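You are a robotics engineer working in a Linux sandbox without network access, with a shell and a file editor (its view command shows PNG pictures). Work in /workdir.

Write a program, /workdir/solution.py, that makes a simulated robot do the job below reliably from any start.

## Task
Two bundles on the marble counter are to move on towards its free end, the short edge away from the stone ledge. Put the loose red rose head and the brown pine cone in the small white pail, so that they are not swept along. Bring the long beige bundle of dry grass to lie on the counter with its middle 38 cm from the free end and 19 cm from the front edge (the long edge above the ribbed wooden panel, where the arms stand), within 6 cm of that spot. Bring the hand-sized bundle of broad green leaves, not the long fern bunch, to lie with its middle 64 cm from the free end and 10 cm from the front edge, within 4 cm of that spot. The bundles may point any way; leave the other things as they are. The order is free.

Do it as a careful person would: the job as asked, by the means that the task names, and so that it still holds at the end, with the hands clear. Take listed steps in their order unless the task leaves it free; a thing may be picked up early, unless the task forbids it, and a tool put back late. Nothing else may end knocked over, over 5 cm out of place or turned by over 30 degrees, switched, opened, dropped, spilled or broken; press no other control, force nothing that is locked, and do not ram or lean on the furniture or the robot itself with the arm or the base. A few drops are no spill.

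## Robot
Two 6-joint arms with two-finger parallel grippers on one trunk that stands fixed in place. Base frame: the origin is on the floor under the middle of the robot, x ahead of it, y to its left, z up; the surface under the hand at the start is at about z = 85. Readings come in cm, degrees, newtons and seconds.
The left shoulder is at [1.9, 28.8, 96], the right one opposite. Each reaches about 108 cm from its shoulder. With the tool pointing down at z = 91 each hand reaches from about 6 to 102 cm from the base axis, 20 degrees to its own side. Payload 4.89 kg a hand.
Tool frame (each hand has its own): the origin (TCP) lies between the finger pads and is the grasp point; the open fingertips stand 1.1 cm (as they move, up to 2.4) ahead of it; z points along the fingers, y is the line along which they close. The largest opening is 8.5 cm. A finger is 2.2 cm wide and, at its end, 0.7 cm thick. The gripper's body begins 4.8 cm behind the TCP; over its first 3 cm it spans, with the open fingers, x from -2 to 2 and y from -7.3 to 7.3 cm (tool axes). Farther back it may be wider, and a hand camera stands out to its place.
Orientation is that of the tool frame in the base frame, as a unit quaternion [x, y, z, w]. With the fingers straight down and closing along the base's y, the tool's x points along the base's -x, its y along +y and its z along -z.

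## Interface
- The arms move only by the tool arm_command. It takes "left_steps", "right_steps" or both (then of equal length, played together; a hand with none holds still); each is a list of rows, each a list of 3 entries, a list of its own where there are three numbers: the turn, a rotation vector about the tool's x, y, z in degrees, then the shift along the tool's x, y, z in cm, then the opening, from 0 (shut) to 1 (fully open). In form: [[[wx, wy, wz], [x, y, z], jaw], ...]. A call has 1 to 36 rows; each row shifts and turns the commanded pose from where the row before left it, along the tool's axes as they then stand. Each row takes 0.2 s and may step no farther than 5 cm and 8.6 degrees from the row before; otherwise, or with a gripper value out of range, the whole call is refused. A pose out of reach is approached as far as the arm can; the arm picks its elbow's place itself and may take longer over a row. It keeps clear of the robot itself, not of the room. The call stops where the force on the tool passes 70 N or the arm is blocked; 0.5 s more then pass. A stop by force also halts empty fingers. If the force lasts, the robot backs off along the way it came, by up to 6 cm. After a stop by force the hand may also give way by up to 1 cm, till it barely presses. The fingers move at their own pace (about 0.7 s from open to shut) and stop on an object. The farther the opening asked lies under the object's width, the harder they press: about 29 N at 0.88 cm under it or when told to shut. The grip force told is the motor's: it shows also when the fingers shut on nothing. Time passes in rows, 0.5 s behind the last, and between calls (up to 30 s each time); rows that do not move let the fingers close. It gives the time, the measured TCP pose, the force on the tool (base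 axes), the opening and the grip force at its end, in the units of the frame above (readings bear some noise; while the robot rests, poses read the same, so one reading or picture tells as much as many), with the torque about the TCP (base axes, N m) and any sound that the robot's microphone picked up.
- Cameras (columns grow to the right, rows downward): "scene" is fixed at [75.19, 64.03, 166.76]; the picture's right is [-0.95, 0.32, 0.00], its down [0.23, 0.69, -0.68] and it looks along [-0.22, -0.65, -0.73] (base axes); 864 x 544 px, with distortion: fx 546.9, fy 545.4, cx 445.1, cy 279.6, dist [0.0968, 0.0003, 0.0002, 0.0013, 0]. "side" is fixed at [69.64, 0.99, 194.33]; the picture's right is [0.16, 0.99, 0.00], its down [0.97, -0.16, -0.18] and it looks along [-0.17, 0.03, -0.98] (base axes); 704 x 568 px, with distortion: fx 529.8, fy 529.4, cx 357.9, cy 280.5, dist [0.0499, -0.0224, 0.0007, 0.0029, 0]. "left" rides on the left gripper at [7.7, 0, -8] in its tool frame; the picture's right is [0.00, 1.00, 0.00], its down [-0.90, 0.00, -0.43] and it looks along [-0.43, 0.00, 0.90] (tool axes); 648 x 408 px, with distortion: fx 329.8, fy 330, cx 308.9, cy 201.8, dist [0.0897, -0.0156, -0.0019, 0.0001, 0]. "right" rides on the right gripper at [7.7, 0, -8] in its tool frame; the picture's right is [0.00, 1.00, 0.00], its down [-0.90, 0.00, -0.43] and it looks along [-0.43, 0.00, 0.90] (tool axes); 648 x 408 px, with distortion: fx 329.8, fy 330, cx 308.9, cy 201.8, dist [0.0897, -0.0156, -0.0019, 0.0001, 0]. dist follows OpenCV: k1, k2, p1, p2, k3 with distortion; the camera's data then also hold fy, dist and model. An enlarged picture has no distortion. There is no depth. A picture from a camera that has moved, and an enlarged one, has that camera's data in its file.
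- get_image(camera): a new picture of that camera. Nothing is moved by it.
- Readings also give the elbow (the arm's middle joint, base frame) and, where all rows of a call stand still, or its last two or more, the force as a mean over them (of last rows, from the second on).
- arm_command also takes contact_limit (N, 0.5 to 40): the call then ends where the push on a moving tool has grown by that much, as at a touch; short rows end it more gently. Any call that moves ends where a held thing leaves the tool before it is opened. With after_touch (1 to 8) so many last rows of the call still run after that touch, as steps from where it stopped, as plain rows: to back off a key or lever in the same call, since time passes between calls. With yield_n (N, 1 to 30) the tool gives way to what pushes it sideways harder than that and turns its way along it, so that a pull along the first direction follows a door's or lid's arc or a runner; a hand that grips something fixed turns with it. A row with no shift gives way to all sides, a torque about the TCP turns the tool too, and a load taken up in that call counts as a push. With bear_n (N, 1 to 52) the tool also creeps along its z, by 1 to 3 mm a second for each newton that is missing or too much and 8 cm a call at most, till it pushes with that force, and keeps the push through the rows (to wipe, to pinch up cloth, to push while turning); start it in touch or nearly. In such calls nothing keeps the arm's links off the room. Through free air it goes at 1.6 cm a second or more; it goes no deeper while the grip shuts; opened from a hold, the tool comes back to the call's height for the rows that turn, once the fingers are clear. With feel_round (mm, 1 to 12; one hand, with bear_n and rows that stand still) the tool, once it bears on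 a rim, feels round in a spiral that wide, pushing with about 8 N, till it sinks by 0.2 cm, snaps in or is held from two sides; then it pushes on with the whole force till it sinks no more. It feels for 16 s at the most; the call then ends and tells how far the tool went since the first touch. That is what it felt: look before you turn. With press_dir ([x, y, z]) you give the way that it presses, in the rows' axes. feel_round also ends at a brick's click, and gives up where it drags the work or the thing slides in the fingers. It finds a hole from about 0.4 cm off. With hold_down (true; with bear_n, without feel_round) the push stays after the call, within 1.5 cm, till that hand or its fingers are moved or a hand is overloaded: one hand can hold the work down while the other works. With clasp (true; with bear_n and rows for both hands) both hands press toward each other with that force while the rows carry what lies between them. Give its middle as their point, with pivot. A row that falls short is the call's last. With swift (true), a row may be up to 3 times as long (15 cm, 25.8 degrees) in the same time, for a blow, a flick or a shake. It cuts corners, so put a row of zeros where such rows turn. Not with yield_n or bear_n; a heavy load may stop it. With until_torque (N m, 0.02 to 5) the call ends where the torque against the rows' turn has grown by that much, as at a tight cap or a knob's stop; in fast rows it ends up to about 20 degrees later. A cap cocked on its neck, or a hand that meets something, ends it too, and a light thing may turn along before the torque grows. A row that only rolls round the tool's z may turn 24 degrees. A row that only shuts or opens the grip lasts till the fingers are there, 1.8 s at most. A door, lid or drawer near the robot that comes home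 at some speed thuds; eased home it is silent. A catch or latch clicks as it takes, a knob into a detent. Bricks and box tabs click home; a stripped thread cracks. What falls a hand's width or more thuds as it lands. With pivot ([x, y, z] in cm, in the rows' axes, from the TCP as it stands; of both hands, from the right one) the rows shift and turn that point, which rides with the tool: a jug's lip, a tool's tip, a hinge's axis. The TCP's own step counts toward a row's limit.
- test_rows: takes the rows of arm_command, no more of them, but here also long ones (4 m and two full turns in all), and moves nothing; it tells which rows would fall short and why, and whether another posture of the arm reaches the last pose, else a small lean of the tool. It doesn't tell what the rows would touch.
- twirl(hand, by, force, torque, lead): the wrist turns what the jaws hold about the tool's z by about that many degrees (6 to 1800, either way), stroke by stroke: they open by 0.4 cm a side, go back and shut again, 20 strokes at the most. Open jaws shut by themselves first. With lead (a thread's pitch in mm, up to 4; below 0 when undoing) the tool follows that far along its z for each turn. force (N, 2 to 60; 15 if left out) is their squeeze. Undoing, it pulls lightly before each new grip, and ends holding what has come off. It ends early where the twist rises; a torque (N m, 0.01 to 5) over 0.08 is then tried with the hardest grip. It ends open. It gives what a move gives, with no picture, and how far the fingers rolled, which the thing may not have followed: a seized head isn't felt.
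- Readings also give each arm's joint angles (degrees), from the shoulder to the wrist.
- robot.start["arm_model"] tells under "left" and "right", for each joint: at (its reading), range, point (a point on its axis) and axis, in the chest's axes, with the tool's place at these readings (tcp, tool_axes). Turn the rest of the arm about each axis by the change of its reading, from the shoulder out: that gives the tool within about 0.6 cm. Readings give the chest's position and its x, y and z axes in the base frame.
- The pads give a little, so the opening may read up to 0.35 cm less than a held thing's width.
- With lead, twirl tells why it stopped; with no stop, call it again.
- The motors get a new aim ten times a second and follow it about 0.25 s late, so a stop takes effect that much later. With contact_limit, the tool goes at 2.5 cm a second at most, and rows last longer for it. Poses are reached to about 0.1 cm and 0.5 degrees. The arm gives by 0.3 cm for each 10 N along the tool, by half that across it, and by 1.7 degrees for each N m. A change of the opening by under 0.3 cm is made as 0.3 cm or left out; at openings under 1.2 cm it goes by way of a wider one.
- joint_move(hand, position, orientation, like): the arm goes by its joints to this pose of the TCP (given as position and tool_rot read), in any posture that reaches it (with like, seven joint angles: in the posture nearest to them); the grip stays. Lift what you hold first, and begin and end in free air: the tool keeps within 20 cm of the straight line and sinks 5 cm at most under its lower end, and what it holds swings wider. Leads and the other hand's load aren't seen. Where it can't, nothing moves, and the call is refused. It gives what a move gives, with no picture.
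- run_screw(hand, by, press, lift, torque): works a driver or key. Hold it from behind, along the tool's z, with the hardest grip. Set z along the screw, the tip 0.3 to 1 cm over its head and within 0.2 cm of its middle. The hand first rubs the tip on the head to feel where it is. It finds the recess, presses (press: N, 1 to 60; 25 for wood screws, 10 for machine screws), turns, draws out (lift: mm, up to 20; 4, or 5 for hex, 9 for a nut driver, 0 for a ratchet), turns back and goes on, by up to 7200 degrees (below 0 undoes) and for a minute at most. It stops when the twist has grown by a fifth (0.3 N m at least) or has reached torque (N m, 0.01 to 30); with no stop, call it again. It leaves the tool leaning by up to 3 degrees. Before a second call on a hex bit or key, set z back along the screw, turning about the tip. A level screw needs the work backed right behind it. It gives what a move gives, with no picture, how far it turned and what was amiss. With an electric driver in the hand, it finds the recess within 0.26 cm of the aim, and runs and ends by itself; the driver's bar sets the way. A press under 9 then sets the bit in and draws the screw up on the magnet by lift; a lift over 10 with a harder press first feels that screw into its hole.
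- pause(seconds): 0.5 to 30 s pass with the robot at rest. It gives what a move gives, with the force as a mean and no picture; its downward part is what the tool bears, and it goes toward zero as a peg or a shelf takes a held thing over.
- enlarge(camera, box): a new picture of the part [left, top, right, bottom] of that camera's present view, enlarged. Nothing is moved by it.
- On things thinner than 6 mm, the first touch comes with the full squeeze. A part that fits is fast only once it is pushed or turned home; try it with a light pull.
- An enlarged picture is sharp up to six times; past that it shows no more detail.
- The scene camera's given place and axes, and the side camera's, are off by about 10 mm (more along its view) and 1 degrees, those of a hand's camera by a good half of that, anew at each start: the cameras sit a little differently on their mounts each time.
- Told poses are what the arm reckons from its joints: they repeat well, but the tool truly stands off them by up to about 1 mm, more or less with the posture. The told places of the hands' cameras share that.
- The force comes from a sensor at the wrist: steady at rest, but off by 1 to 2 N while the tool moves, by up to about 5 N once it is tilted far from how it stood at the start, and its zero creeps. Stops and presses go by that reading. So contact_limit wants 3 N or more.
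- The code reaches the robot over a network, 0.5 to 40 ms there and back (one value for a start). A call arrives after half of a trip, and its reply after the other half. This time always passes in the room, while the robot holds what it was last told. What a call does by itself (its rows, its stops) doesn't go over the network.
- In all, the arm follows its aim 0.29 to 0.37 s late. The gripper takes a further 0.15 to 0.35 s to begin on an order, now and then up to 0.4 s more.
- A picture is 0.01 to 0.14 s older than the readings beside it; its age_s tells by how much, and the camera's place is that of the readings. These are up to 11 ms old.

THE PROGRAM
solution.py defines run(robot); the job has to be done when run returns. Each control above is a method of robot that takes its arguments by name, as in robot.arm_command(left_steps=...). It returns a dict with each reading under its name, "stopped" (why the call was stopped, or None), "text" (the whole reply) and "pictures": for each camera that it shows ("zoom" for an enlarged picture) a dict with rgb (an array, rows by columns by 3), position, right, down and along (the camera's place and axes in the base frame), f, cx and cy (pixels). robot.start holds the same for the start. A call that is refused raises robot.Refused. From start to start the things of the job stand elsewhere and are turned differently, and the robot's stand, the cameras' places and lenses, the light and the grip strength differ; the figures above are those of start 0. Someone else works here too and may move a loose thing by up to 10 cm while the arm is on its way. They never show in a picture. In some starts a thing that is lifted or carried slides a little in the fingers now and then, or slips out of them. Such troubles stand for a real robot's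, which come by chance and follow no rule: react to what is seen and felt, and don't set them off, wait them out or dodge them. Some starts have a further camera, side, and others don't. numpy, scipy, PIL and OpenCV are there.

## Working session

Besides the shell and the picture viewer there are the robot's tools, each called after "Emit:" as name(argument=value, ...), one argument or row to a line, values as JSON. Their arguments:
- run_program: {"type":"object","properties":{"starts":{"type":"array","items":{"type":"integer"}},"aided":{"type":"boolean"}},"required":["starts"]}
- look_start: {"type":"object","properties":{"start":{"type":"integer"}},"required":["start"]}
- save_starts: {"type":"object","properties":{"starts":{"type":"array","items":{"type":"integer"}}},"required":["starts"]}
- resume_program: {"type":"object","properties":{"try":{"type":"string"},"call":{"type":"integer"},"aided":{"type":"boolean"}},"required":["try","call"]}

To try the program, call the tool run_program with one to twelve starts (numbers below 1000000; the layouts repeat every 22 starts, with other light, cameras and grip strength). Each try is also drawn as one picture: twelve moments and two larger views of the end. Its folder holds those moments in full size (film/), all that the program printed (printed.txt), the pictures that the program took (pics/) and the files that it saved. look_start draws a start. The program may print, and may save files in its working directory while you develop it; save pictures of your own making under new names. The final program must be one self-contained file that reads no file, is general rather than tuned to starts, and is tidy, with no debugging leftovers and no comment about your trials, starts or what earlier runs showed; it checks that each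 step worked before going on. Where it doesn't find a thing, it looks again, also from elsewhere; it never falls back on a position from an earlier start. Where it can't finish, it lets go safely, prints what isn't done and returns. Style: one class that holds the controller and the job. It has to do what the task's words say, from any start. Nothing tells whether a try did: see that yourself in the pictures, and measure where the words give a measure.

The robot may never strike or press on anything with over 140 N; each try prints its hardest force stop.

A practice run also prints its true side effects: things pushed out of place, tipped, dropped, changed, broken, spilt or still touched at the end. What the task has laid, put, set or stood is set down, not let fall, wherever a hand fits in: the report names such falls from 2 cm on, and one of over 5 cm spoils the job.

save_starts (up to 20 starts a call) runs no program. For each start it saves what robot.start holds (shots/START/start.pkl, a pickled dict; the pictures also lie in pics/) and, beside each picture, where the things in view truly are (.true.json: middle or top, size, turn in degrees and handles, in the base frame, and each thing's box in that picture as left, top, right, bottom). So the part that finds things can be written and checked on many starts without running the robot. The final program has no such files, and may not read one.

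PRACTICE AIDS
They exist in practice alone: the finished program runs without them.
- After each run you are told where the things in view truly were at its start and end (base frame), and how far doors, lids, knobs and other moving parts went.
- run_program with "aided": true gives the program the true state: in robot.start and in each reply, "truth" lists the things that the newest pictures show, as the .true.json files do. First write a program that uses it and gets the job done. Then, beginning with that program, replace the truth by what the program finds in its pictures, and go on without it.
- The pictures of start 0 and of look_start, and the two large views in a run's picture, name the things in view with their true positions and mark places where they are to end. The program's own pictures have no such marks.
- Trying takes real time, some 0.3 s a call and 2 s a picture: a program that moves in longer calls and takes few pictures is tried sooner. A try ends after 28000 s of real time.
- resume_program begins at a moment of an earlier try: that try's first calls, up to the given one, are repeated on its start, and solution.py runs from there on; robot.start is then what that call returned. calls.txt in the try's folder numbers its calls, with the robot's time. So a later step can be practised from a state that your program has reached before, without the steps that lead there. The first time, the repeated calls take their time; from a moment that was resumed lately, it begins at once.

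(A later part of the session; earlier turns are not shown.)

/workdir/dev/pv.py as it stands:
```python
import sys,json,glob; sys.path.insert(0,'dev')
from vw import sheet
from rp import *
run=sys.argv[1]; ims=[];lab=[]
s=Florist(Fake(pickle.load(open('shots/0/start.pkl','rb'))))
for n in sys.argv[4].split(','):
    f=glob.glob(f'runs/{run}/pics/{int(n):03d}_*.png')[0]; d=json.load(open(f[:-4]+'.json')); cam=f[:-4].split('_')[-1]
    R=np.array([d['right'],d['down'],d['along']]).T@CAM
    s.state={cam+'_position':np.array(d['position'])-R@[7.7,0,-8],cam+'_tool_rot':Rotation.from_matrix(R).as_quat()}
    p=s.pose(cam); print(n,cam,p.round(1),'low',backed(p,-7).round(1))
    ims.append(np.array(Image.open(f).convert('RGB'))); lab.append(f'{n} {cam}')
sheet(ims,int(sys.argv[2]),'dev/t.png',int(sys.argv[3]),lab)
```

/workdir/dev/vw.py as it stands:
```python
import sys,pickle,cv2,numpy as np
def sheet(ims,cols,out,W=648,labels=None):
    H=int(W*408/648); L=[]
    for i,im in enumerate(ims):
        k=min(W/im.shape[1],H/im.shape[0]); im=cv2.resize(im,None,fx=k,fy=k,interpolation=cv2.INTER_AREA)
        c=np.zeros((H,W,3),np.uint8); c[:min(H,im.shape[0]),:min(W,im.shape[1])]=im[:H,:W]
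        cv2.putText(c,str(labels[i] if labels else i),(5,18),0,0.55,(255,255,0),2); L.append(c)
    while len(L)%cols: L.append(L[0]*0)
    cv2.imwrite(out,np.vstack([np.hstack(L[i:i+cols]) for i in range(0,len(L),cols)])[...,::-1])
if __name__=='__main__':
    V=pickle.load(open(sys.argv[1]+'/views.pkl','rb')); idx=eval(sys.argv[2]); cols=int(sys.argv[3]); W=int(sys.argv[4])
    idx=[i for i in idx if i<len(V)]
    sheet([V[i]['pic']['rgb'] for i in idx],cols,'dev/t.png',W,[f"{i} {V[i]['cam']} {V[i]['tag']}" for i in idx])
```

Emit:
run_program(
  starts=[5000,18,8,13,12,5],
  aided=true,
)

```text
start 5000: the program ran to its end; ended at 349 s after 322 calls; force stops 0; side effects: none; picture: runs/045_start5000/film.png
truly, at the start (base frame, cm): rose head middle [37.3, 17.7, 86.7], turned -174.0 degrees; dye pail middle [92.6, -9.3, 92.5], turned -111.0 degrees; pine cone middle [73.4, 16.3, 87.8], turned 65.0 degrees; dry grass bundle middle [62.0, 8.0, 87.7], turned 0.0 degrees; marble counter top [49.0, 15.0, 85.0], turned -90.0 degrees; bundle of washed leaves middle [45.4, -17.7, 86.7], turned 0.0 degrees; fern bunch middle [52.0, -38.2, 89.4], turned -90.0 degrees; posy in blue paper middle [94.4, -45.3, 95.8], turned -90.0 degrees; rose petal middle [36.6, -41.3, 85.1], turned 110.0 degrees
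truly, at the end (base frame, cm): rose head middle [39.6, 17.3, 86.7], turned -52.0 degrees; dye pail middle [92.6, -9.3, 92.5], turned -111.0 degrees; pine cone middle [73.4, 16.3, 87.8], turned 65.0 degrees; dry grass bundle middle [62.0, 8.0, 87.7], turned 0.0 degrees; marble counter top [49.0, 15.0, 85.0], turned -90.0 degrees; bundle of washed leaves middle [45.4, -17.7, 86.7], turned 0.0 degrees
truly, parts that move: blue tape dispenser roll turns from 0 (shut) to 360 (open) degrees: -0 at the start, -0 to -0 on the way, -0 at the end; blue small tape dispenser roll turns from 0 (shut) to 360 (open) degrees: -0 at the start, -0 to -0 on the way, -0 at the end
3.7/0.2 3.7/1.2 3.6/0.7 3.7/0.6 3.7/0.8

start 18: the program ran to its end; ended at 380 s after 321 calls; force stops 0; side effects: none; picture: runs/045_start18/film.png
truly, at the start (base frame, cm): rose head middle [41.6, 4.0, 86.7], turned 179.0 degrees; dye pail middle [96.9, 2.7, 92.5], turned -13.0 degrees; pine cone middle [76.8, 15.8, 87.8], turned -174.0 degrees; dry grass bundle middle [62.0, 8.0, 87.7], turned 0.0 degrees; marble counter top [49.0, 15.0, 85.0], turned -90.0 degrees; bundle of washed leaves middle [44.0, -14.6, 86.7], turned 176.0 degrees; rose petal middle [36.6, -41.3, 85.1], turned 110.0 degrees; fern bunch middle [52.0, -38.2, 89.4], turned -90.0 degrees; bouquet in orange paper middle [7.6, -66.4, 109.3], turned -90.0 degrees
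truly, at the end (base frame, cm): rose head middle [38.9, 3.6, 86.7], turned -126.0 degrees; dye pail middle [96.9, 2.7, 92.5], turned -13.0 degrees; pine cone middle [76.8, 15.8, 87.8], turned -174.0 degrees; dry grass bundle middle [62.0, 8.0, 87.7], turned 0.0 degrees; marble counter top [49.0, 15.0, 85.0], turned -90.0 degrees; bundle of washed leaves middle [44.0, -14.6, 86.7], turned 176.0 degrees; fern bunch middle [52.0, -38.2, 89.4], turned -90.0 degrees; rose petal middle [36.6, -41.3, 85.1], turned 110.0 degrees
truly, parts that move: blue tape dispenser roll turns from 0 (shut) to 360 (open) degrees: -0 at the start, -0 to -0 on the way, -0 at the end; blue small tape dispenser roll turns from 0 (shut) to 360 (open) degrees: -0 at the start, -0 to -0 on the way, -0 at the end
3.7/1.0 3.7/1.1 3.7/0.1 3.7/1.1 3.6/1.3

start 8: the program ran to its end; ended at 383 s after 336 calls; force stops 0; side effects: none; picture: runs/045_start8/film.png
truly, at the start (base frame, cm): rose head middle [48.3, 2.7, 86.7], turned 125.0 degrees; dye pail middle [80.6, 4.6, 92.5], turned -37.0 degrees; pine cone middle [80.1, -12.1, 87.8], turned -80.0 degrees; dry grass bundle middle [62.0, 3.0, 87.7], turned 0.0 degrees; marble counter top [49.0, 10.0, 85.0], turned -90.0 degrees; bundle of washed leaves middle [45.4, -22.7, 86.7], turned 0.0 degrees
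truly, at the end (base frame, cm): rose head middle [37.8, 2.8, 86.7], turned 80.0 degrees; dye pail middle [80.6, 4.6, 92.5], turned -37.0 degrees; pine cone middle [80.1, -12.1, 87.8], turned -80.0 degrees; dry grass bundle middle [62.0, 3.0, 87.7], turned 0.0 degrees; marble counter top [49.0, 10.0, 85.0], turned -90.0 degrees; bundle of washed leaves middle [45.4, -22.7, 86.7], turned 0.0 degrees; fern bunch middle [52.0, -43.2, 89.4], turned -90.0 degrees; rose petal middle [36.5, -46.3, 85.1], turned 110.0 degrees
truly, parts that move: blue tape dispenser roll turns from 0 (shut) to 360 (open) degrees: -0 at the start, -0 to -0 on the way, -0 at the end; blue small tape dispenser roll turns from 0 (shut) to 360 (open) degrees: -0 at the start, -0 to -0 on the way, -0 at the end
3.6/1.1 3.6/0.6 3.7/0.9 3.6/0.5 3.6/1.5

start 13: the program ran to its end; ended at 381 s after 341 calls; force stops 0; side effects: none; picture: runs/045_start13/film.png
truly, at the start (base frame, cm): rose head middle [38.3, -8.9, 86.7], turned 126.0 degrees; dye pail middle [89.5, -24.9, 92.5], turned -72.0 degrees; pine cone middle [89.8, -7.9, 87.8], turned 16.0 degrees; dry grass bundle middle [62.0, 3.0, 87.7], turned 0.0 degrees; marble counter top [49.0, 10.0, 85.0], turned -90.0 degrees; bundle of washed leaves middle [45.4, -22.7, 86.7], turned 0.0 degrees; fern bunch middle [52.0, -43.2, 89.4], turned -90.0 degrees; rose petal middle [36.6, -46.3, 85.1], turned 110.0 degrees
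truly, at the end (base frame, cm): rose head middle [38.8, -7.9, 86.7], turned 55.0 degrees; dye pail middle [89.5, -24.9, 92.5], turned -72.0 degrees; pine cone middle [89.8, -7.9, 87.8], turned 16.0 degrees; dry grass bundle middle [62.0, 3.0, 87.7], turned 0.0 degrees; marble counter top [49.0, 10.0, 85.0], turned -90.0 degrees; bundle of washed leaves middle [45.4, -22.7, 86.7], turned 0.0 degrees; fern bunch middle [52.0, -43.2, 89.4], turned -90.0 degrees; rose petal middle [36.6, -46.3, 85.1], turned 110.0 degrees; rose petal middle [62.2, 60.3, 85.2], turned -100.0 degrees
truly, parts that move: blue tape dispenser roll turns from 0 (shut) to 360 (open) degrees: -0 at the start, -0 to -0 on the way, -0 at the end; blue small tape dispenser roll turns from 0 (shut) to 360 (open) degrees: -0 at the start, -0 to -0 on the way, -0 at the end
3.6/0.8 3.6/0.4 3.8/0.4 3.5/1.4 3.5/1.0

start 12: the program ran to its end; ended at 339 s after 306 calls; force stops 0; side effects: none; picture: runs/045_start12/film.png
truly, at the start (base frame, cm): rose head middle [33.7, 13.9, 86.7], turned 155.0 degrees; dye pail middle [75.6, -16.3, 92.5], turned -158.0 degrees; pine cone middle [76.7, 10.7, 87.8], turned 148.0 degrees; dry grass bundle middle [57.0, 3.0, 87.7], turned 0.0 degrees; marble counter top [44.0, 10.0, 85.0], turned -90.0 degrees; bundle of washed leaves middle [40.4, -22.7, 86.7], turned 0.0 degrees; fern bunch middle [47.0, -43.2, 89.4], turned -90.0 degrees; blue tape dispenser roll middle [75.6, 35.5, 92.1], turned to -0.0 degrees (shut 0.0, open 360.0)
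truly, at the end (base frame, cm): rose head middle [34.1, 14.5, 86.7], turned -155.0 degrees; dye pail middle [75.6, -16.3, 92.5], turned -158.0 degrees; pine cone middle [76.7, 10.7, 87.8], turned 148.0 degrees; dry grass bundle middle [57.0, 3.0, 87.7], turned 0.0 degrees; marble counter top [44.0, 10.0, 85.0], turned -90.0 degrees; bundle of washed leaves middle [40.4, -22.7, 86.7], turned 0.0 degrees; rose petal middle [57.2, 60.3, 85.2], turned -100.0 degrees
truly, parts that move: blue tape dispenser roll turns from 0 (shut) to 360 (open) degrees: -0 at the start, -0 to -0 on the way, -0 at the end; blue small tape dispenser roll turns from 0 (shut) to 360 (open) degrees: -0 at the start, -0 to -0 on the way, -0 at the end
3.8/0.4 3.7/1.5 3.8/0.2 3.7/0.9 3.7/1.2

start 5: the program ran to its end; ended at 387 s after 326 calls; force stops 0; side effects: none; picture: runs/045_start5/film.png
truly, at the start (base frame, cm): rose head middle [33.8, 2.8, 86.7], turned -142.0 degrees; dye pail middle [84.8, -18.3, 92.5], turned -144.0 degrees; pine cone middle [77.3, 5.5, 87.8], turned -98.0 degrees; dry grass bundle middle [57.0, 3.0, 87.7], turned 0.0 degrees; marble counter top [44.0, 10.0, 85.0], turned -90.0 degrees; bundle of washed leaves middle [39.1, -20.3, 86.7], turned 94.0 degrees
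truly, at the end (base frame, cm): rose head middle [34.0, 3.4, 86.7], turned -116.0 degrees; dye pail middle [84.8, -18.3, 92.5], turned -144.0 degrees; pine cone middle [77.3, 5.5, 87.8], turned -98.0 degrees; dry grass bundle middle [57.0, 3.0, 87.7], turned 0.0 degrees; marble counter top [44.0, 10.0, 85.0], turned -90.0 degrees; bundle of washed leaves middle [39.1, -20.3, 86.7], turned 94.0 degrees; rose petal middle [57.2, 60.3, 85.2], turned -100.0 degrees
truly, parts that move: blue tape dispenser roll turns from 0 (shut) to 360 (open) degrees: -0 at the start, -0 to -0 on the way, -0 at the end; blue small tape dispenser roll turns from 0 (shut) to 360 (open) degrees: -0 at the start, -0 to -0 on the way, -0 at the end
3.7/0.8 3.7/0.5 3.7/1.4 3.6/0.5 3.6/0.2
```

```bash
cd /workdir && cp dev/main_v040.py solution.py
```

```text
(no output)
```

```bash
cd /workdir && cp dev/main.py solution.py && cp dev/main.py dev/main_v046.py && grep -c -i -E "truth|pickle|HOOK" solution.py; python3 dev/pv.py 039_start5003 4 320 17,30,43,45 && cp dev/t.png dev/t2.png && python3 dev/pv.py 040_start5021 4 320 53,85,100,103 && python3 -c "
import cv2,numpy as np
cv2.imwrite('/workdir/dev/t.png',np.vstack([cv2.imread('/workdir/dev/t2.png'),cv2.imread('/workdir/dev/t.png')]))"
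```

```text
0
17 right [ 53.8 -24.  119.9 -39.8  -0.1   0.1] low [ 53.7 -24.  112.9 -39.8  -0.1   0.1]
30 left [ 71.8   9.6  87.5 -56.    0.1   0.2] low [ 71.8   9.6  80.5 -56.    0.1   0.2]
43 left [ 78.3  -3.1 109.4 -22.9   7.2  -2.8] low [ 79.2  -3.4 102.4 -22.9   7.2  -2.8]
45 left [ 84.    4.2 109.1 -16.9  11.6  -3.5] low [ 85.4   3.8 102.3 -16.9  11.6  -3.5]
53 right [ 84.3 -20.2 112.  -92.8   1.9   0.2] low [ 84.5 -20.2 105.  -92.8   1.9   0.2]
85 right [ 77.3 -10.8  88.1 -26.8  19.8 -19.7] low [ 79.6 -13.1  82.  -26.8  19.8 -19.7]
100 right [ 84.7 -18.2 106.5  -2.9   0.2   0.2] low [ 84.8 -18.2  99.5  -2.9   0.2   0.2]
103 right [ 80.5 -24.2 106.4   3.2  -0.3  -0. ] low [ 80.4 -24.2  99.4   3.2  -0.3  -0. ]
```

View /workdir/dev/t.png

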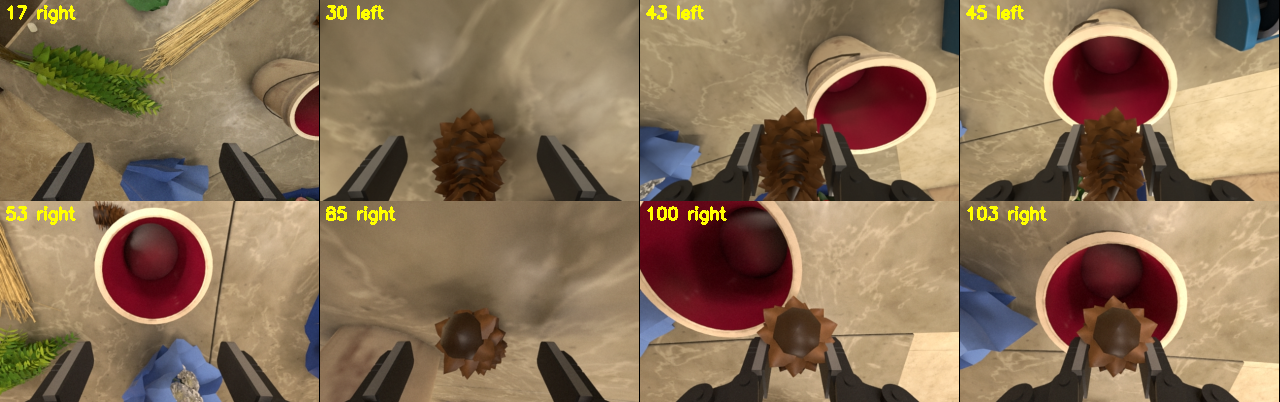

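Emit:
run_program(
  starts=[6000,6001,6002,6003,6004,6005,6006,6007,6008,6009,6010],
)

```text
start 6000: the program ran to its end; ended at 270 s after 189 calls; force stops 0; side effects: none; picture: runs/046_start6000/film.png
truly, at the start (base frame, cm): rose head middle [46.6, 8.6, 86.7], turned 95.0 degrees; dye pail middle [98.4, -22.4, 92.5], turned -89.0 degrees; pine cone middle [79.5, -18.6, 87.8], turned -94.0 degrees; dry grass bundle middle [62.0, -2.0, 87.7], turned 0.0 degrees; marble counter top [49.0, 5.0, 85.0], turned -90.0 degrees; bundle of washed leaves middle [46.9, -26.9, 86.7], turned -172.0 degrees; fern bunch middle [52.0, -48.2, 89.4], turned -90.0 degrees
truly, at the end (base frame, cm): rose head middle [101.8, -22.5, 86.9], turned 26.0 degrees; dye pail middle [98.4, -22.5, 92.5], turned -88.0 degrees; pine cone middle [99.9, -19.5, 88.2], turned 12.0 degrees; dry grass bundle middle [53.4, 17.5, 87.7], turned 15.0 degrees; marble counter top [49.0, 5.0, 85.0], turned -90.0 degrees; bundle of washed leaves middle [44.6, -8.4, 86.7], turned -172.0 degrees; fern bunch middle [52.0, -48.2, 89.4], turned -90.0 degrees; rose petal middle [36.5, -51.3, 85.1], turned 110.0 degrees; rose petal middle [62.2, 55.2, 85.2], turned -100.0 degrees
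truly, parts that move: blue tape dispenser roll turns from 0 (shut) to 360 (open) degrees: -0 at the start, -0 to -0 on the way, -0 at the end; blue small tape dispenser roll turns from 0 (shut) to 360 (open) degrees: -0 at the start, -0 to -0 on the way, -0 at the end
Done.

start 6001: the program ran to its end; ended at 271 s after 190 calls; force stops 0; side effects: none; picture: runs/046_start6001/film.png
truly, at the start (base frame, cm): rose head middle [53.1, 1.0, 86.7], turned 141.0 degrees; dye pail middle [90.9, -24.0, 92.5], turned -57.0 degrees; pine cone middle [81.7, 5.4, 87.8], turned -89.0 degrees; dry grass bundle middle [67.0, 3.0, 87.7], turned 0.0 degrees; marble counter top [54.0, 10.0, 85.0], turned -90.0 degrees; bundle of washed leaves middle [50.4, -22.7, 86.7], turned 0.0 degrees; fern bunch middle [57.0, -43.2, 89.4], turned -90.0 degrees
truly, at the end (base frame, cm): rose head middle [93.5, -23.3, 87.0], turned 152.0 degrees; dye pail middle [90.9, -24.0, 92.5], turned -57.0 degrees; pine cone middle [88.6, -25.9, 88.2], turned -81.0 degrees; dry grass bundle middle [58.2, 22.8, 87.7], turned 16.0 degrees; marble counter top [54.0, 10.0, 85.0], turned -90.0 degrees; bundle of washed leaves middle [50.2, -3.2, 86.7], turned 0.0 degrees; rose petal middle [41.6, -46.3, 85.1], turned 110.0 degrees; fern bunch middle [57.0, -43.2, 89.4], turned -90.0 degrees
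truly, parts that move: blue tape dispenser roll turns from 0 (shut) to 360 (open) degrees: -0 at the start, -0 to -0 on the way, -0 at the end; blue small tape dispenser roll turns from 0 (shut) to 360 (open) degrees: -0 at the start, -0 to -0 on the way, -0 at the end
Done.

start 6002: the program ran to its end; ended at 274 s after 190 calls; force stops 0; side effects: none; picture: runs/046_start6002/film.png
truly, at the start (base frame, cm): rose head middle [41.6, 4.0, 86.7], turned 179.0 degrees; dye pail middle [96.9, 2.7, 92.5], turned -13.0 degrees; pine cone middle [76.8, 15.8, 87.8], turned -174.0 degrees; dry grass bundle middle [62.0, 8.0, 87.7], turned 0.0 degrees; marble counter top [49.0, 15.0, 85.0], turned -90.0 degrees; bundle of washed leaves middle [44.0, -14.6, 86.7], turned 176.0 degrees; fern bunch middle [52.0, -38.2, 89.4], turned -90.0 degrees; posy in blue paper middle [94.4, -45.3, 95.8], turned -90.0 degrees; rose petal middle [36.6, -41.3, 85.1], turned 110.0 degrees; blue tape dispenser roll middle [80.6, 40.5, 92.1], turned to -0.0 degrees (shut 0.0, open 360.0); tape dispenser middle [80.4, 42.8, 89.3], turned -86.0 degrees
truly, at the end (base frame, cm): rose head middle [98.4, 6.1, 87.1], turned 144.0 degrees; dye pail middle [96.8, 2.7, 92.5], turned -13.0 degrees; pine cone middle [96.3, 0.7, 86.8], turned 25.0 degrees; dry grass bundle middle [53.4, 27.1, 87.7], turned 16.0 degrees; marble counter top [49.0, 15.0, 85.0], turned -90.0 degrees; bundle of washed leaves middle [44.8, 1.6, 86.7], turned 177.0 degrees; fern bunch middle [52.0, -38.2, 89.4], turned -90.0 degrees; rose petal middle [36.6, -41.3, 85.1], turned 110.0 degrees
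truly, parts that move: blue tape dispenser roll turns from 0 (shut) to 360 (open) degrees: -0 at the start, -0 to -0 on the way, -0 at the end; blue small tape dispenser roll turns from 0 (shut) to 360 (open) degrees: -0 at the start, -0 to -0 on the way, -0 at the end
Done.

start 6003: the program ran to its end; ended at 323 s after 223 calls; force stops 0; side effects: none; picture: runs/046_start6003/film.png
truly, at the start (base frame, cm): rose head middle [54.1, 6.1, 86.7], turned 163.0 degrees; dye pail middle [87.9, -21.5, 92.5], turned -4.0 degrees; pine cone middle [80.1, -6.8, 87.8], turned -92.0 degrees; dry grass bundle middle [67.0, 3.0, 87.7], turned 0.0 degrees; marble counter top [54.0, 10.0, 85.0], turned -90.0 degrees; bundle of washed leaves middle [54.5, -20.9, 86.7], turned 88.0 degrees; fern bunch middle [57.0, -43.2, 89.4], turned -90.0 degrees; rose petal middle [41.5, -46.3, 85.1], turned 110.0 degrees
truly, at the end (base frame, cm): rose head middle [85.3, -24.1, 86.6], turned 174.0 degrees; dye pail middle [87.7, -21.5, 92.5], turned -4.0 degrees; pine cone middle [89.1, -20.2, 86.8], turned 91.0 degrees; dry grass bundle middle [57.9, 22.4, 87.7], turned 16.0 degrees; marble counter top [54.0, 10.0, 85.0], turned -90.0 degrees; bundle of washed leaves middle [50.3, -2.6, 86.7], turned 79.0 degrees; rose petal middle [41.5, -46.3, 85.1], turned 110.0 degrees; fern bunch middle [57.0, -43.2, 89.4], turned -90.0 degrees
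truly, parts that move: blue tape dispenser roll turns from 0 (shut) to 360 (open) degrees: -0 at the start, -0 to -0 on the way, -0 at the end; blue small tape dispenser roll turns from 0 (shut) to 360 (open) degrees: -0 at the start, -0 to -0 on the way, -0 at the end
stow cone: it has moved
Done.

start 6004: the program ran to its end; ended at 308 s after 224 calls; force stops 0; side effects: none; picture: runs/046_start6004/film.png
truly, at the start (base frame, cm): rose head middle [37.8, 3.4, 86.7], turned -153.0 degrees; dye pail middle [86.2, -3.0, 92.5], turned 179.0 degrees; pine cone middle [77.4, -28.1, 87.8], turned -11.0 degrees; dry grass bundle middle [62.0, -2.0, 87.7], turned 0.0 degrees; marble counter top [49.0, 5.0, 85.0], turned -90.0 degrees; bundle of washed leaves middle [45.4, -27.7, 86.7], turned 0.0 degrees
truly, at the end (base frame, cm): rose head middle [83.6, -0.6, 87.2], turned -174.0 degrees; dye pail middle [86.4, -2.9, 92.5], turned 179.0 degrees; pine cone middle [86.4, -5.3, 88.2], turned 10.0 degrees; dry grass bundle middle [53.1, 17.3, 87.7], turned 16.0 degrees; marble counter top [49.0, 5.0, 85.0], turned -90.0 degrees; bundle of washed leaves middle [45.3, -8.5, 86.7], turned 3.0 degrees; fern bunch middle [52.0, -48.2, 89.4], turned -90.0 degrees; rose petal middle [36.6, -51.3, 85.1], turned 110.0 degrees; rose petal middle [62.2, 55.3, 85.2], turned -100.0 degrees
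truly, parts that move: blue tape dispenser roll turns from 0 (shut) to 360 (open) degrees: -0 at the start, -0 to -0 on the way, -0 at the end; blue small tape dispenser roll turns from 0 (shut) to 360 (open) degrees: -0 at the start, -0 to -0 on the way, -0 at the end
slide_leaves: it has moved
Done.

start 6005: the program ran to its end; ended at 388 s after 278 calls; force stops 0; side effects: none; picture: runs/046_start6005/film.png
truly, at the start (base frame, cm): rose head middle [52.0, 0.4, 86.7], turned -3.0 degrees; dye pail middle [90.3, -0.7, 92.5], turned 8.0 degrees; pine cone middle [73.2, -21.2, 87.8], turned 119.0 degrees; dry grass bundle middle [62.0, 3.0, 87.7], turned 0.0 degrees; marble counter top [49.0, 10.0, 85.0], turned -90.0 degrees; bundle of washed leaves middle [45.4, -22.7, 86.7], turned 0.0 degrees; fern bunch middle [52.0, -43.2, 89.4], turned -90.0 degrees; rose petal middle [36.5, -46.3, 85.1], turned 110.0 degrees
truly, at the end (base frame, cm): rose head middle [91.3, 1.5, 86.9], turned 156.0 degrees; dye pail middle [90.3, -0.6, 92.5], turned 8.0 degrees; pine cone middle [91.5, -2.2, 88.2], turned -46.0 degrees; dry grass bundle middle [53.2, 22.1, 87.7], turned 16.0 degrees; marble counter top [49.0, 10.0, 85.0], turned -90.0 degrees; bundle of washed leaves middle [45.2, -3.7, 86.7], turned 1.0 degrees; fern bunch middle [52.0, -43.2, 89.4], turned -90.0 degrees; rose petal middle [36.5, -46.3, 85.1], turned 110.0 degrees; rose petal middle [62.2, 60.2, 85.2], turned -100.0 degrees
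truly, parts that move: blue tape dispenser roll turns from 0 (shut) to 360 (open) degrees: -0 at the start, -0 to -0 on the way, -0 at the end; blue small tape dispenser roll turns from 0 (shut) to 360 (open) degrees: -0 at the start, -0 to -0 on the way, -0 at the end
stow cone: it slipped in the fingers
stow cone: it slipped in the fingers
Done.

start 6006: the program ran to its end; ended at 308 s after 218 calls; force stops 0; side effects: none; picture: runs/046_start6006/film.png
truly, at the start (base frame, cm): rose head middle [39.9, -5.7, 86.7], turned 116.0 degrees; dye pail middle [81.3, -0.6, 92.5], turned 65.0 degrees; pine cone middle [74.0, -16.8, 87.8], turned 121.0 degrees; dry grass bundle middle [62.0, 3.0, 87.7], turned 0.0 degrees; marble counter top [49.0, 10.0, 85.0], turned -90.0 degrees; bundle of washed leaves middle [45.4, -22.7, 86.7], turned 0.0 degrees
truly, at the end (base frame, cm): rose head middle [78.0, -1.7, 86.6], turned 124.0 degrees; dye pail middle [81.4, -0.6, 92.5], turned 65.0 degrees; pine cone middle [82.3, -3.8, 88.2], turned 125.0 degrees; dry grass bundle middle [53.1, 22.3, 87.7], turned 16.0 degrees; marble counter top [49.0, 10.0, 85.0], turned -90.0 degrees; bundle of washed leaves middle [45.0, -3.7, 86.7], turned 6.0 degrees; fern bunch middle [52.0, -43.2, 89.4], turned -90.0 degrees; rose petal middle [36.6, -46.3, 85.1], turned 110.0 degrees; rose petal middle [62.2, 60.3, 85.2], turned -100.0 degrees
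truly, parts that move: blue tape dispenser roll turns from 0 (shut) to 360 (open) degrees: -0 at the start, -0 to -0 on the way, -0 at the end; blue small tape dispenser roll turns from 0 (shut) to 360 (open) degrees: -0 at the start, -0 to -0 on the way, -0 at the end
slide_leaves: the fingers met nothing
Done.

start 6007: the program ran to its end; ended at 274 s after 190 calls; force stops 0; side effects: none; picture: runs/046_start6007/film.png
truly, at the start (base frame, cm): rose head middle [37.0, -1.4, 86.7], turned 4.0 degrees; dye pail middle [93.5, -16.1, 92.5], turned 168.0 degrees; pine cone middle [85.8, 9.1, 87.8], turned 120.0 degrees; dry grass bundle middle [62.0, 3.0, 87.7], turned 0.0 degrees; marble counter top [49.0, 10.0, 85.0], turned -90.0 degrees; bundle of washed leaves middle [45.4, -22.7, 86.7], turned 0.0 degrees; fern bunch middle [52.0, -43.2, 89.4], turned -90.0 degrees
truly, at the end (base frame, cm): rose head middle [96.3, -13.8, 86.6], turned 60.0 degrees; dye pail middle [93.6, -16.1, 92.5], turned 168.0 degrees; pine cone middle [91.8, -17.5, 86.8], turned 136.0 degrees; dry grass bundle middle [53.3, 22.4, 87.7], turned 15.0 degrees; marble counter top [49.0, 10.0, 85.0], turned -90.0 degrees; bundle of washed leaves middle [45.3, -3.2, 86.7], turned 0.0 degrees; fern bunch middle [52.0, -43.2, 89.4], turned -90.0 degrees; rose petal middle [36.5, -46.3, 85.1], turned 110.0 degrees; rose petal middle [62.2, 60.2, 85.2], turned -100.0 degrees
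truly, parts that move: blue tape dispenser roll turns from 0 (shut) to 360 (open) degrees: -0 at the start, -0 to -0 on the way, -0 at the end; blue small tape dispenser roll turns from 0 (shut) to 360 (open) degrees: -0 at the start, -0 to -0 on the way, -0 at the end
Done.

start 6008: the program ran to its end; ended at 290 s after 199 calls; force stops 0; side effects: none; picture: runs/046_start6008/film.png
truly, at the start (base frame, cm): rose head middle [40.0, 19.4, 86.7], turned 170.0 degrees; dye pail middle [87.7, -5.7, 92.5], turned -143.0 degrees; pine cone middle [83.2, 9.4, 87.8], turned 66.0 degrees; dry grass bundle middle [62.0, 8.0, 87.7], turned 0.0 degrees; marble counter top [49.0, 15.0, 85.0], turned -90.0 degrees; bundle of washed leaves middle [45.4, -17.7, 86.7], turned 0.0 degrees; rose petal middle [36.6, -41.3, 85.1], turned 110.0 degrees; fern bunch middle [52.0, -38.2, 89.4], turned -90.0 degrees
truly, at the end (base frame, cm): rose head middle [91.8, -6.0, 87.2], turned 52.0 degrees; dye pail middle [87.7, -5.7, 92.5], turned -143.0 degrees; pine cone middle [86.2, -4.0, 86.8], turned -113.0 degrees; dry grass bundle middle [53.2, 27.1, 87.7], turned 16.0 degrees; marble counter top [49.0, 15.0, 85.0], turned -90.0 degrees; bundle of washed leaves middle [45.2, 0.9, 86.7], turned 2.0 degrees; fern bunch middle [52.0, -38.2, 89.4], turned -90.0 degrees; rose petal middle [36.6, -41.3, 85.1], turned 110.0 degrees
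truly, parts that move: blue tape dispenser roll turns from 0 (shut) to 360 (open) degrees: -0 at the start, -0 to -0 on the way, -0 at the end; blue small tape dispenser roll turns from 0 (shut) to 360 (open) degrees: -0 at the start, -0 to -0 on the way, -0 at the end
Done.

start 6009: the program ran to its end; ended at 264 s after 191 calls; force stops 0; side effects: none; picture: runs/046_start6009/film.png
truly, at the start (base frame, cm): rose head middle [42.0, 12.1, 86.7], turned 41.0 degrees; dye pail middle [81.4, 2.6, 92.5], turned -2.0 degrees; pine cone middle [89.0, -24.6, 87.8], turned -65.0 degrees; dry grass bundle middle [62.0, 3.0, 87.7], turned 0.0 degrees; marble counter top [49.0, 10.0, 85.0], turned -90.0 degrees; bundle of washed leaves middle [45.4, -22.7, 86.7], turned 0.0 degrees; fern bunch middle [52.0, -43.2, 89.4], turned -90.0 degrees
truly, at the end (base frame, cm): rose head middle [83.2, -0.6, 87.1], turned 2.0 degrees; dye pail middle [81.6, 2.6, 92.5], turned -2.0 degrees; pine cone middle [78.4, 2.7, 86.8], turned 166.0 degrees; dry grass bundle middle [53.3, 22.5, 87.7], turned 16.0 degrees; marble counter top [49.0, 10.0, 85.0], turned -90.0 degrees; bundle of washed leaves middle [45.5, -3.4, 86.7], turned 1.0 degrees; fern bunch middle [52.0, -43.2, 89.4], turned -90.0 degrees; rose petal middle [36.5, -46.3, 85.1], turned 110.0 degrees
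truly, parts that move: blue tape dispenser roll turns from 0 (shut) to 360 (open) degrees: -0 at the start, -0 to -0 on the way, -0 at the end; blue small tape dispenser roll turns from 0 (shut) to 360 (open) degrees: -0 at the start, -0 to -0 on the way, -0 at the end
Done.

start 6010: the program ran to its end; ended at 305 s after 224 calls; force stops 0; side effects: none; picture: runs/046_start6010/film.png
truly, at the start (base frame, cm): rose head middle [45.1, 8.3, 86.7], turned -100.0 degrees; dye pail middle [81.4, -10.8, 92.5], turned 6.0 degrees; pine cone middle [77.1, 6.1, 87.8], turned 155.0 degrees; dry grass bundle middle [57.0, 3.0, 87.7], turned 0.0 degrees; marble counter top [44.0, 10.0, 85.0], turned -90.0 degrees; bundle of washed leaves middle [42.9, -20.7, 86.7], turned 97.0 degrees; blue tape dispenser roll middle [75.6, 35.5, 92.1], turned to -0.0 degrees (shut 0.0, open 360.0)
truly, at the end (base frame, cm): rose head middle [79.1, -13.2, 87.0], turned -4.0 degrees; dye pail middle [81.4, -10.8, 92.5], turned 5.0 degrees; pine cone middle [82.4, -10.5, 88.2], turned 177.0 degrees; dry grass bundle middle [48.2, 22.4, 87.7], turned 16.0 degrees; marble counter top [44.0, 10.0, 85.0], turned -90.0 degrees; bundle of washed leaves middle [40.4, -2.7, 86.7], turned 89.0 degrees; fern bunch middle [47.0, -43.2, 89.4], turned -90.0 degrees; rose petal middle [31.6, -46.3, 85.1], turned 110.0 degrees; rose petal middle [57.2, 60.3, 85.2], turned -100.0 degrees
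truly, parts that move: blue tape dispenser roll turns from 0 (shut) to 360 (open) degrees: -0 at the start, -0 to -0 on the way, -0 at the end; blue small tape dispenser roll turns from 0 (shut) to 360 (open) degrees: -0 at the start, -0 to -0 on the way, -0 at the end
slide_leaves: it has moved
Done.
```

```bash
cd /workdir && cmp solution.py dev/main_v046.py && echo same && wc -l solution.py && grep -n -i -E "truth|pickle|open\(|HOOK|imwrite|\.save\(" solution.py; python3 -m py_compile solution.py && echo compiles
```

```text
same
1042 solution.py
compiles
```

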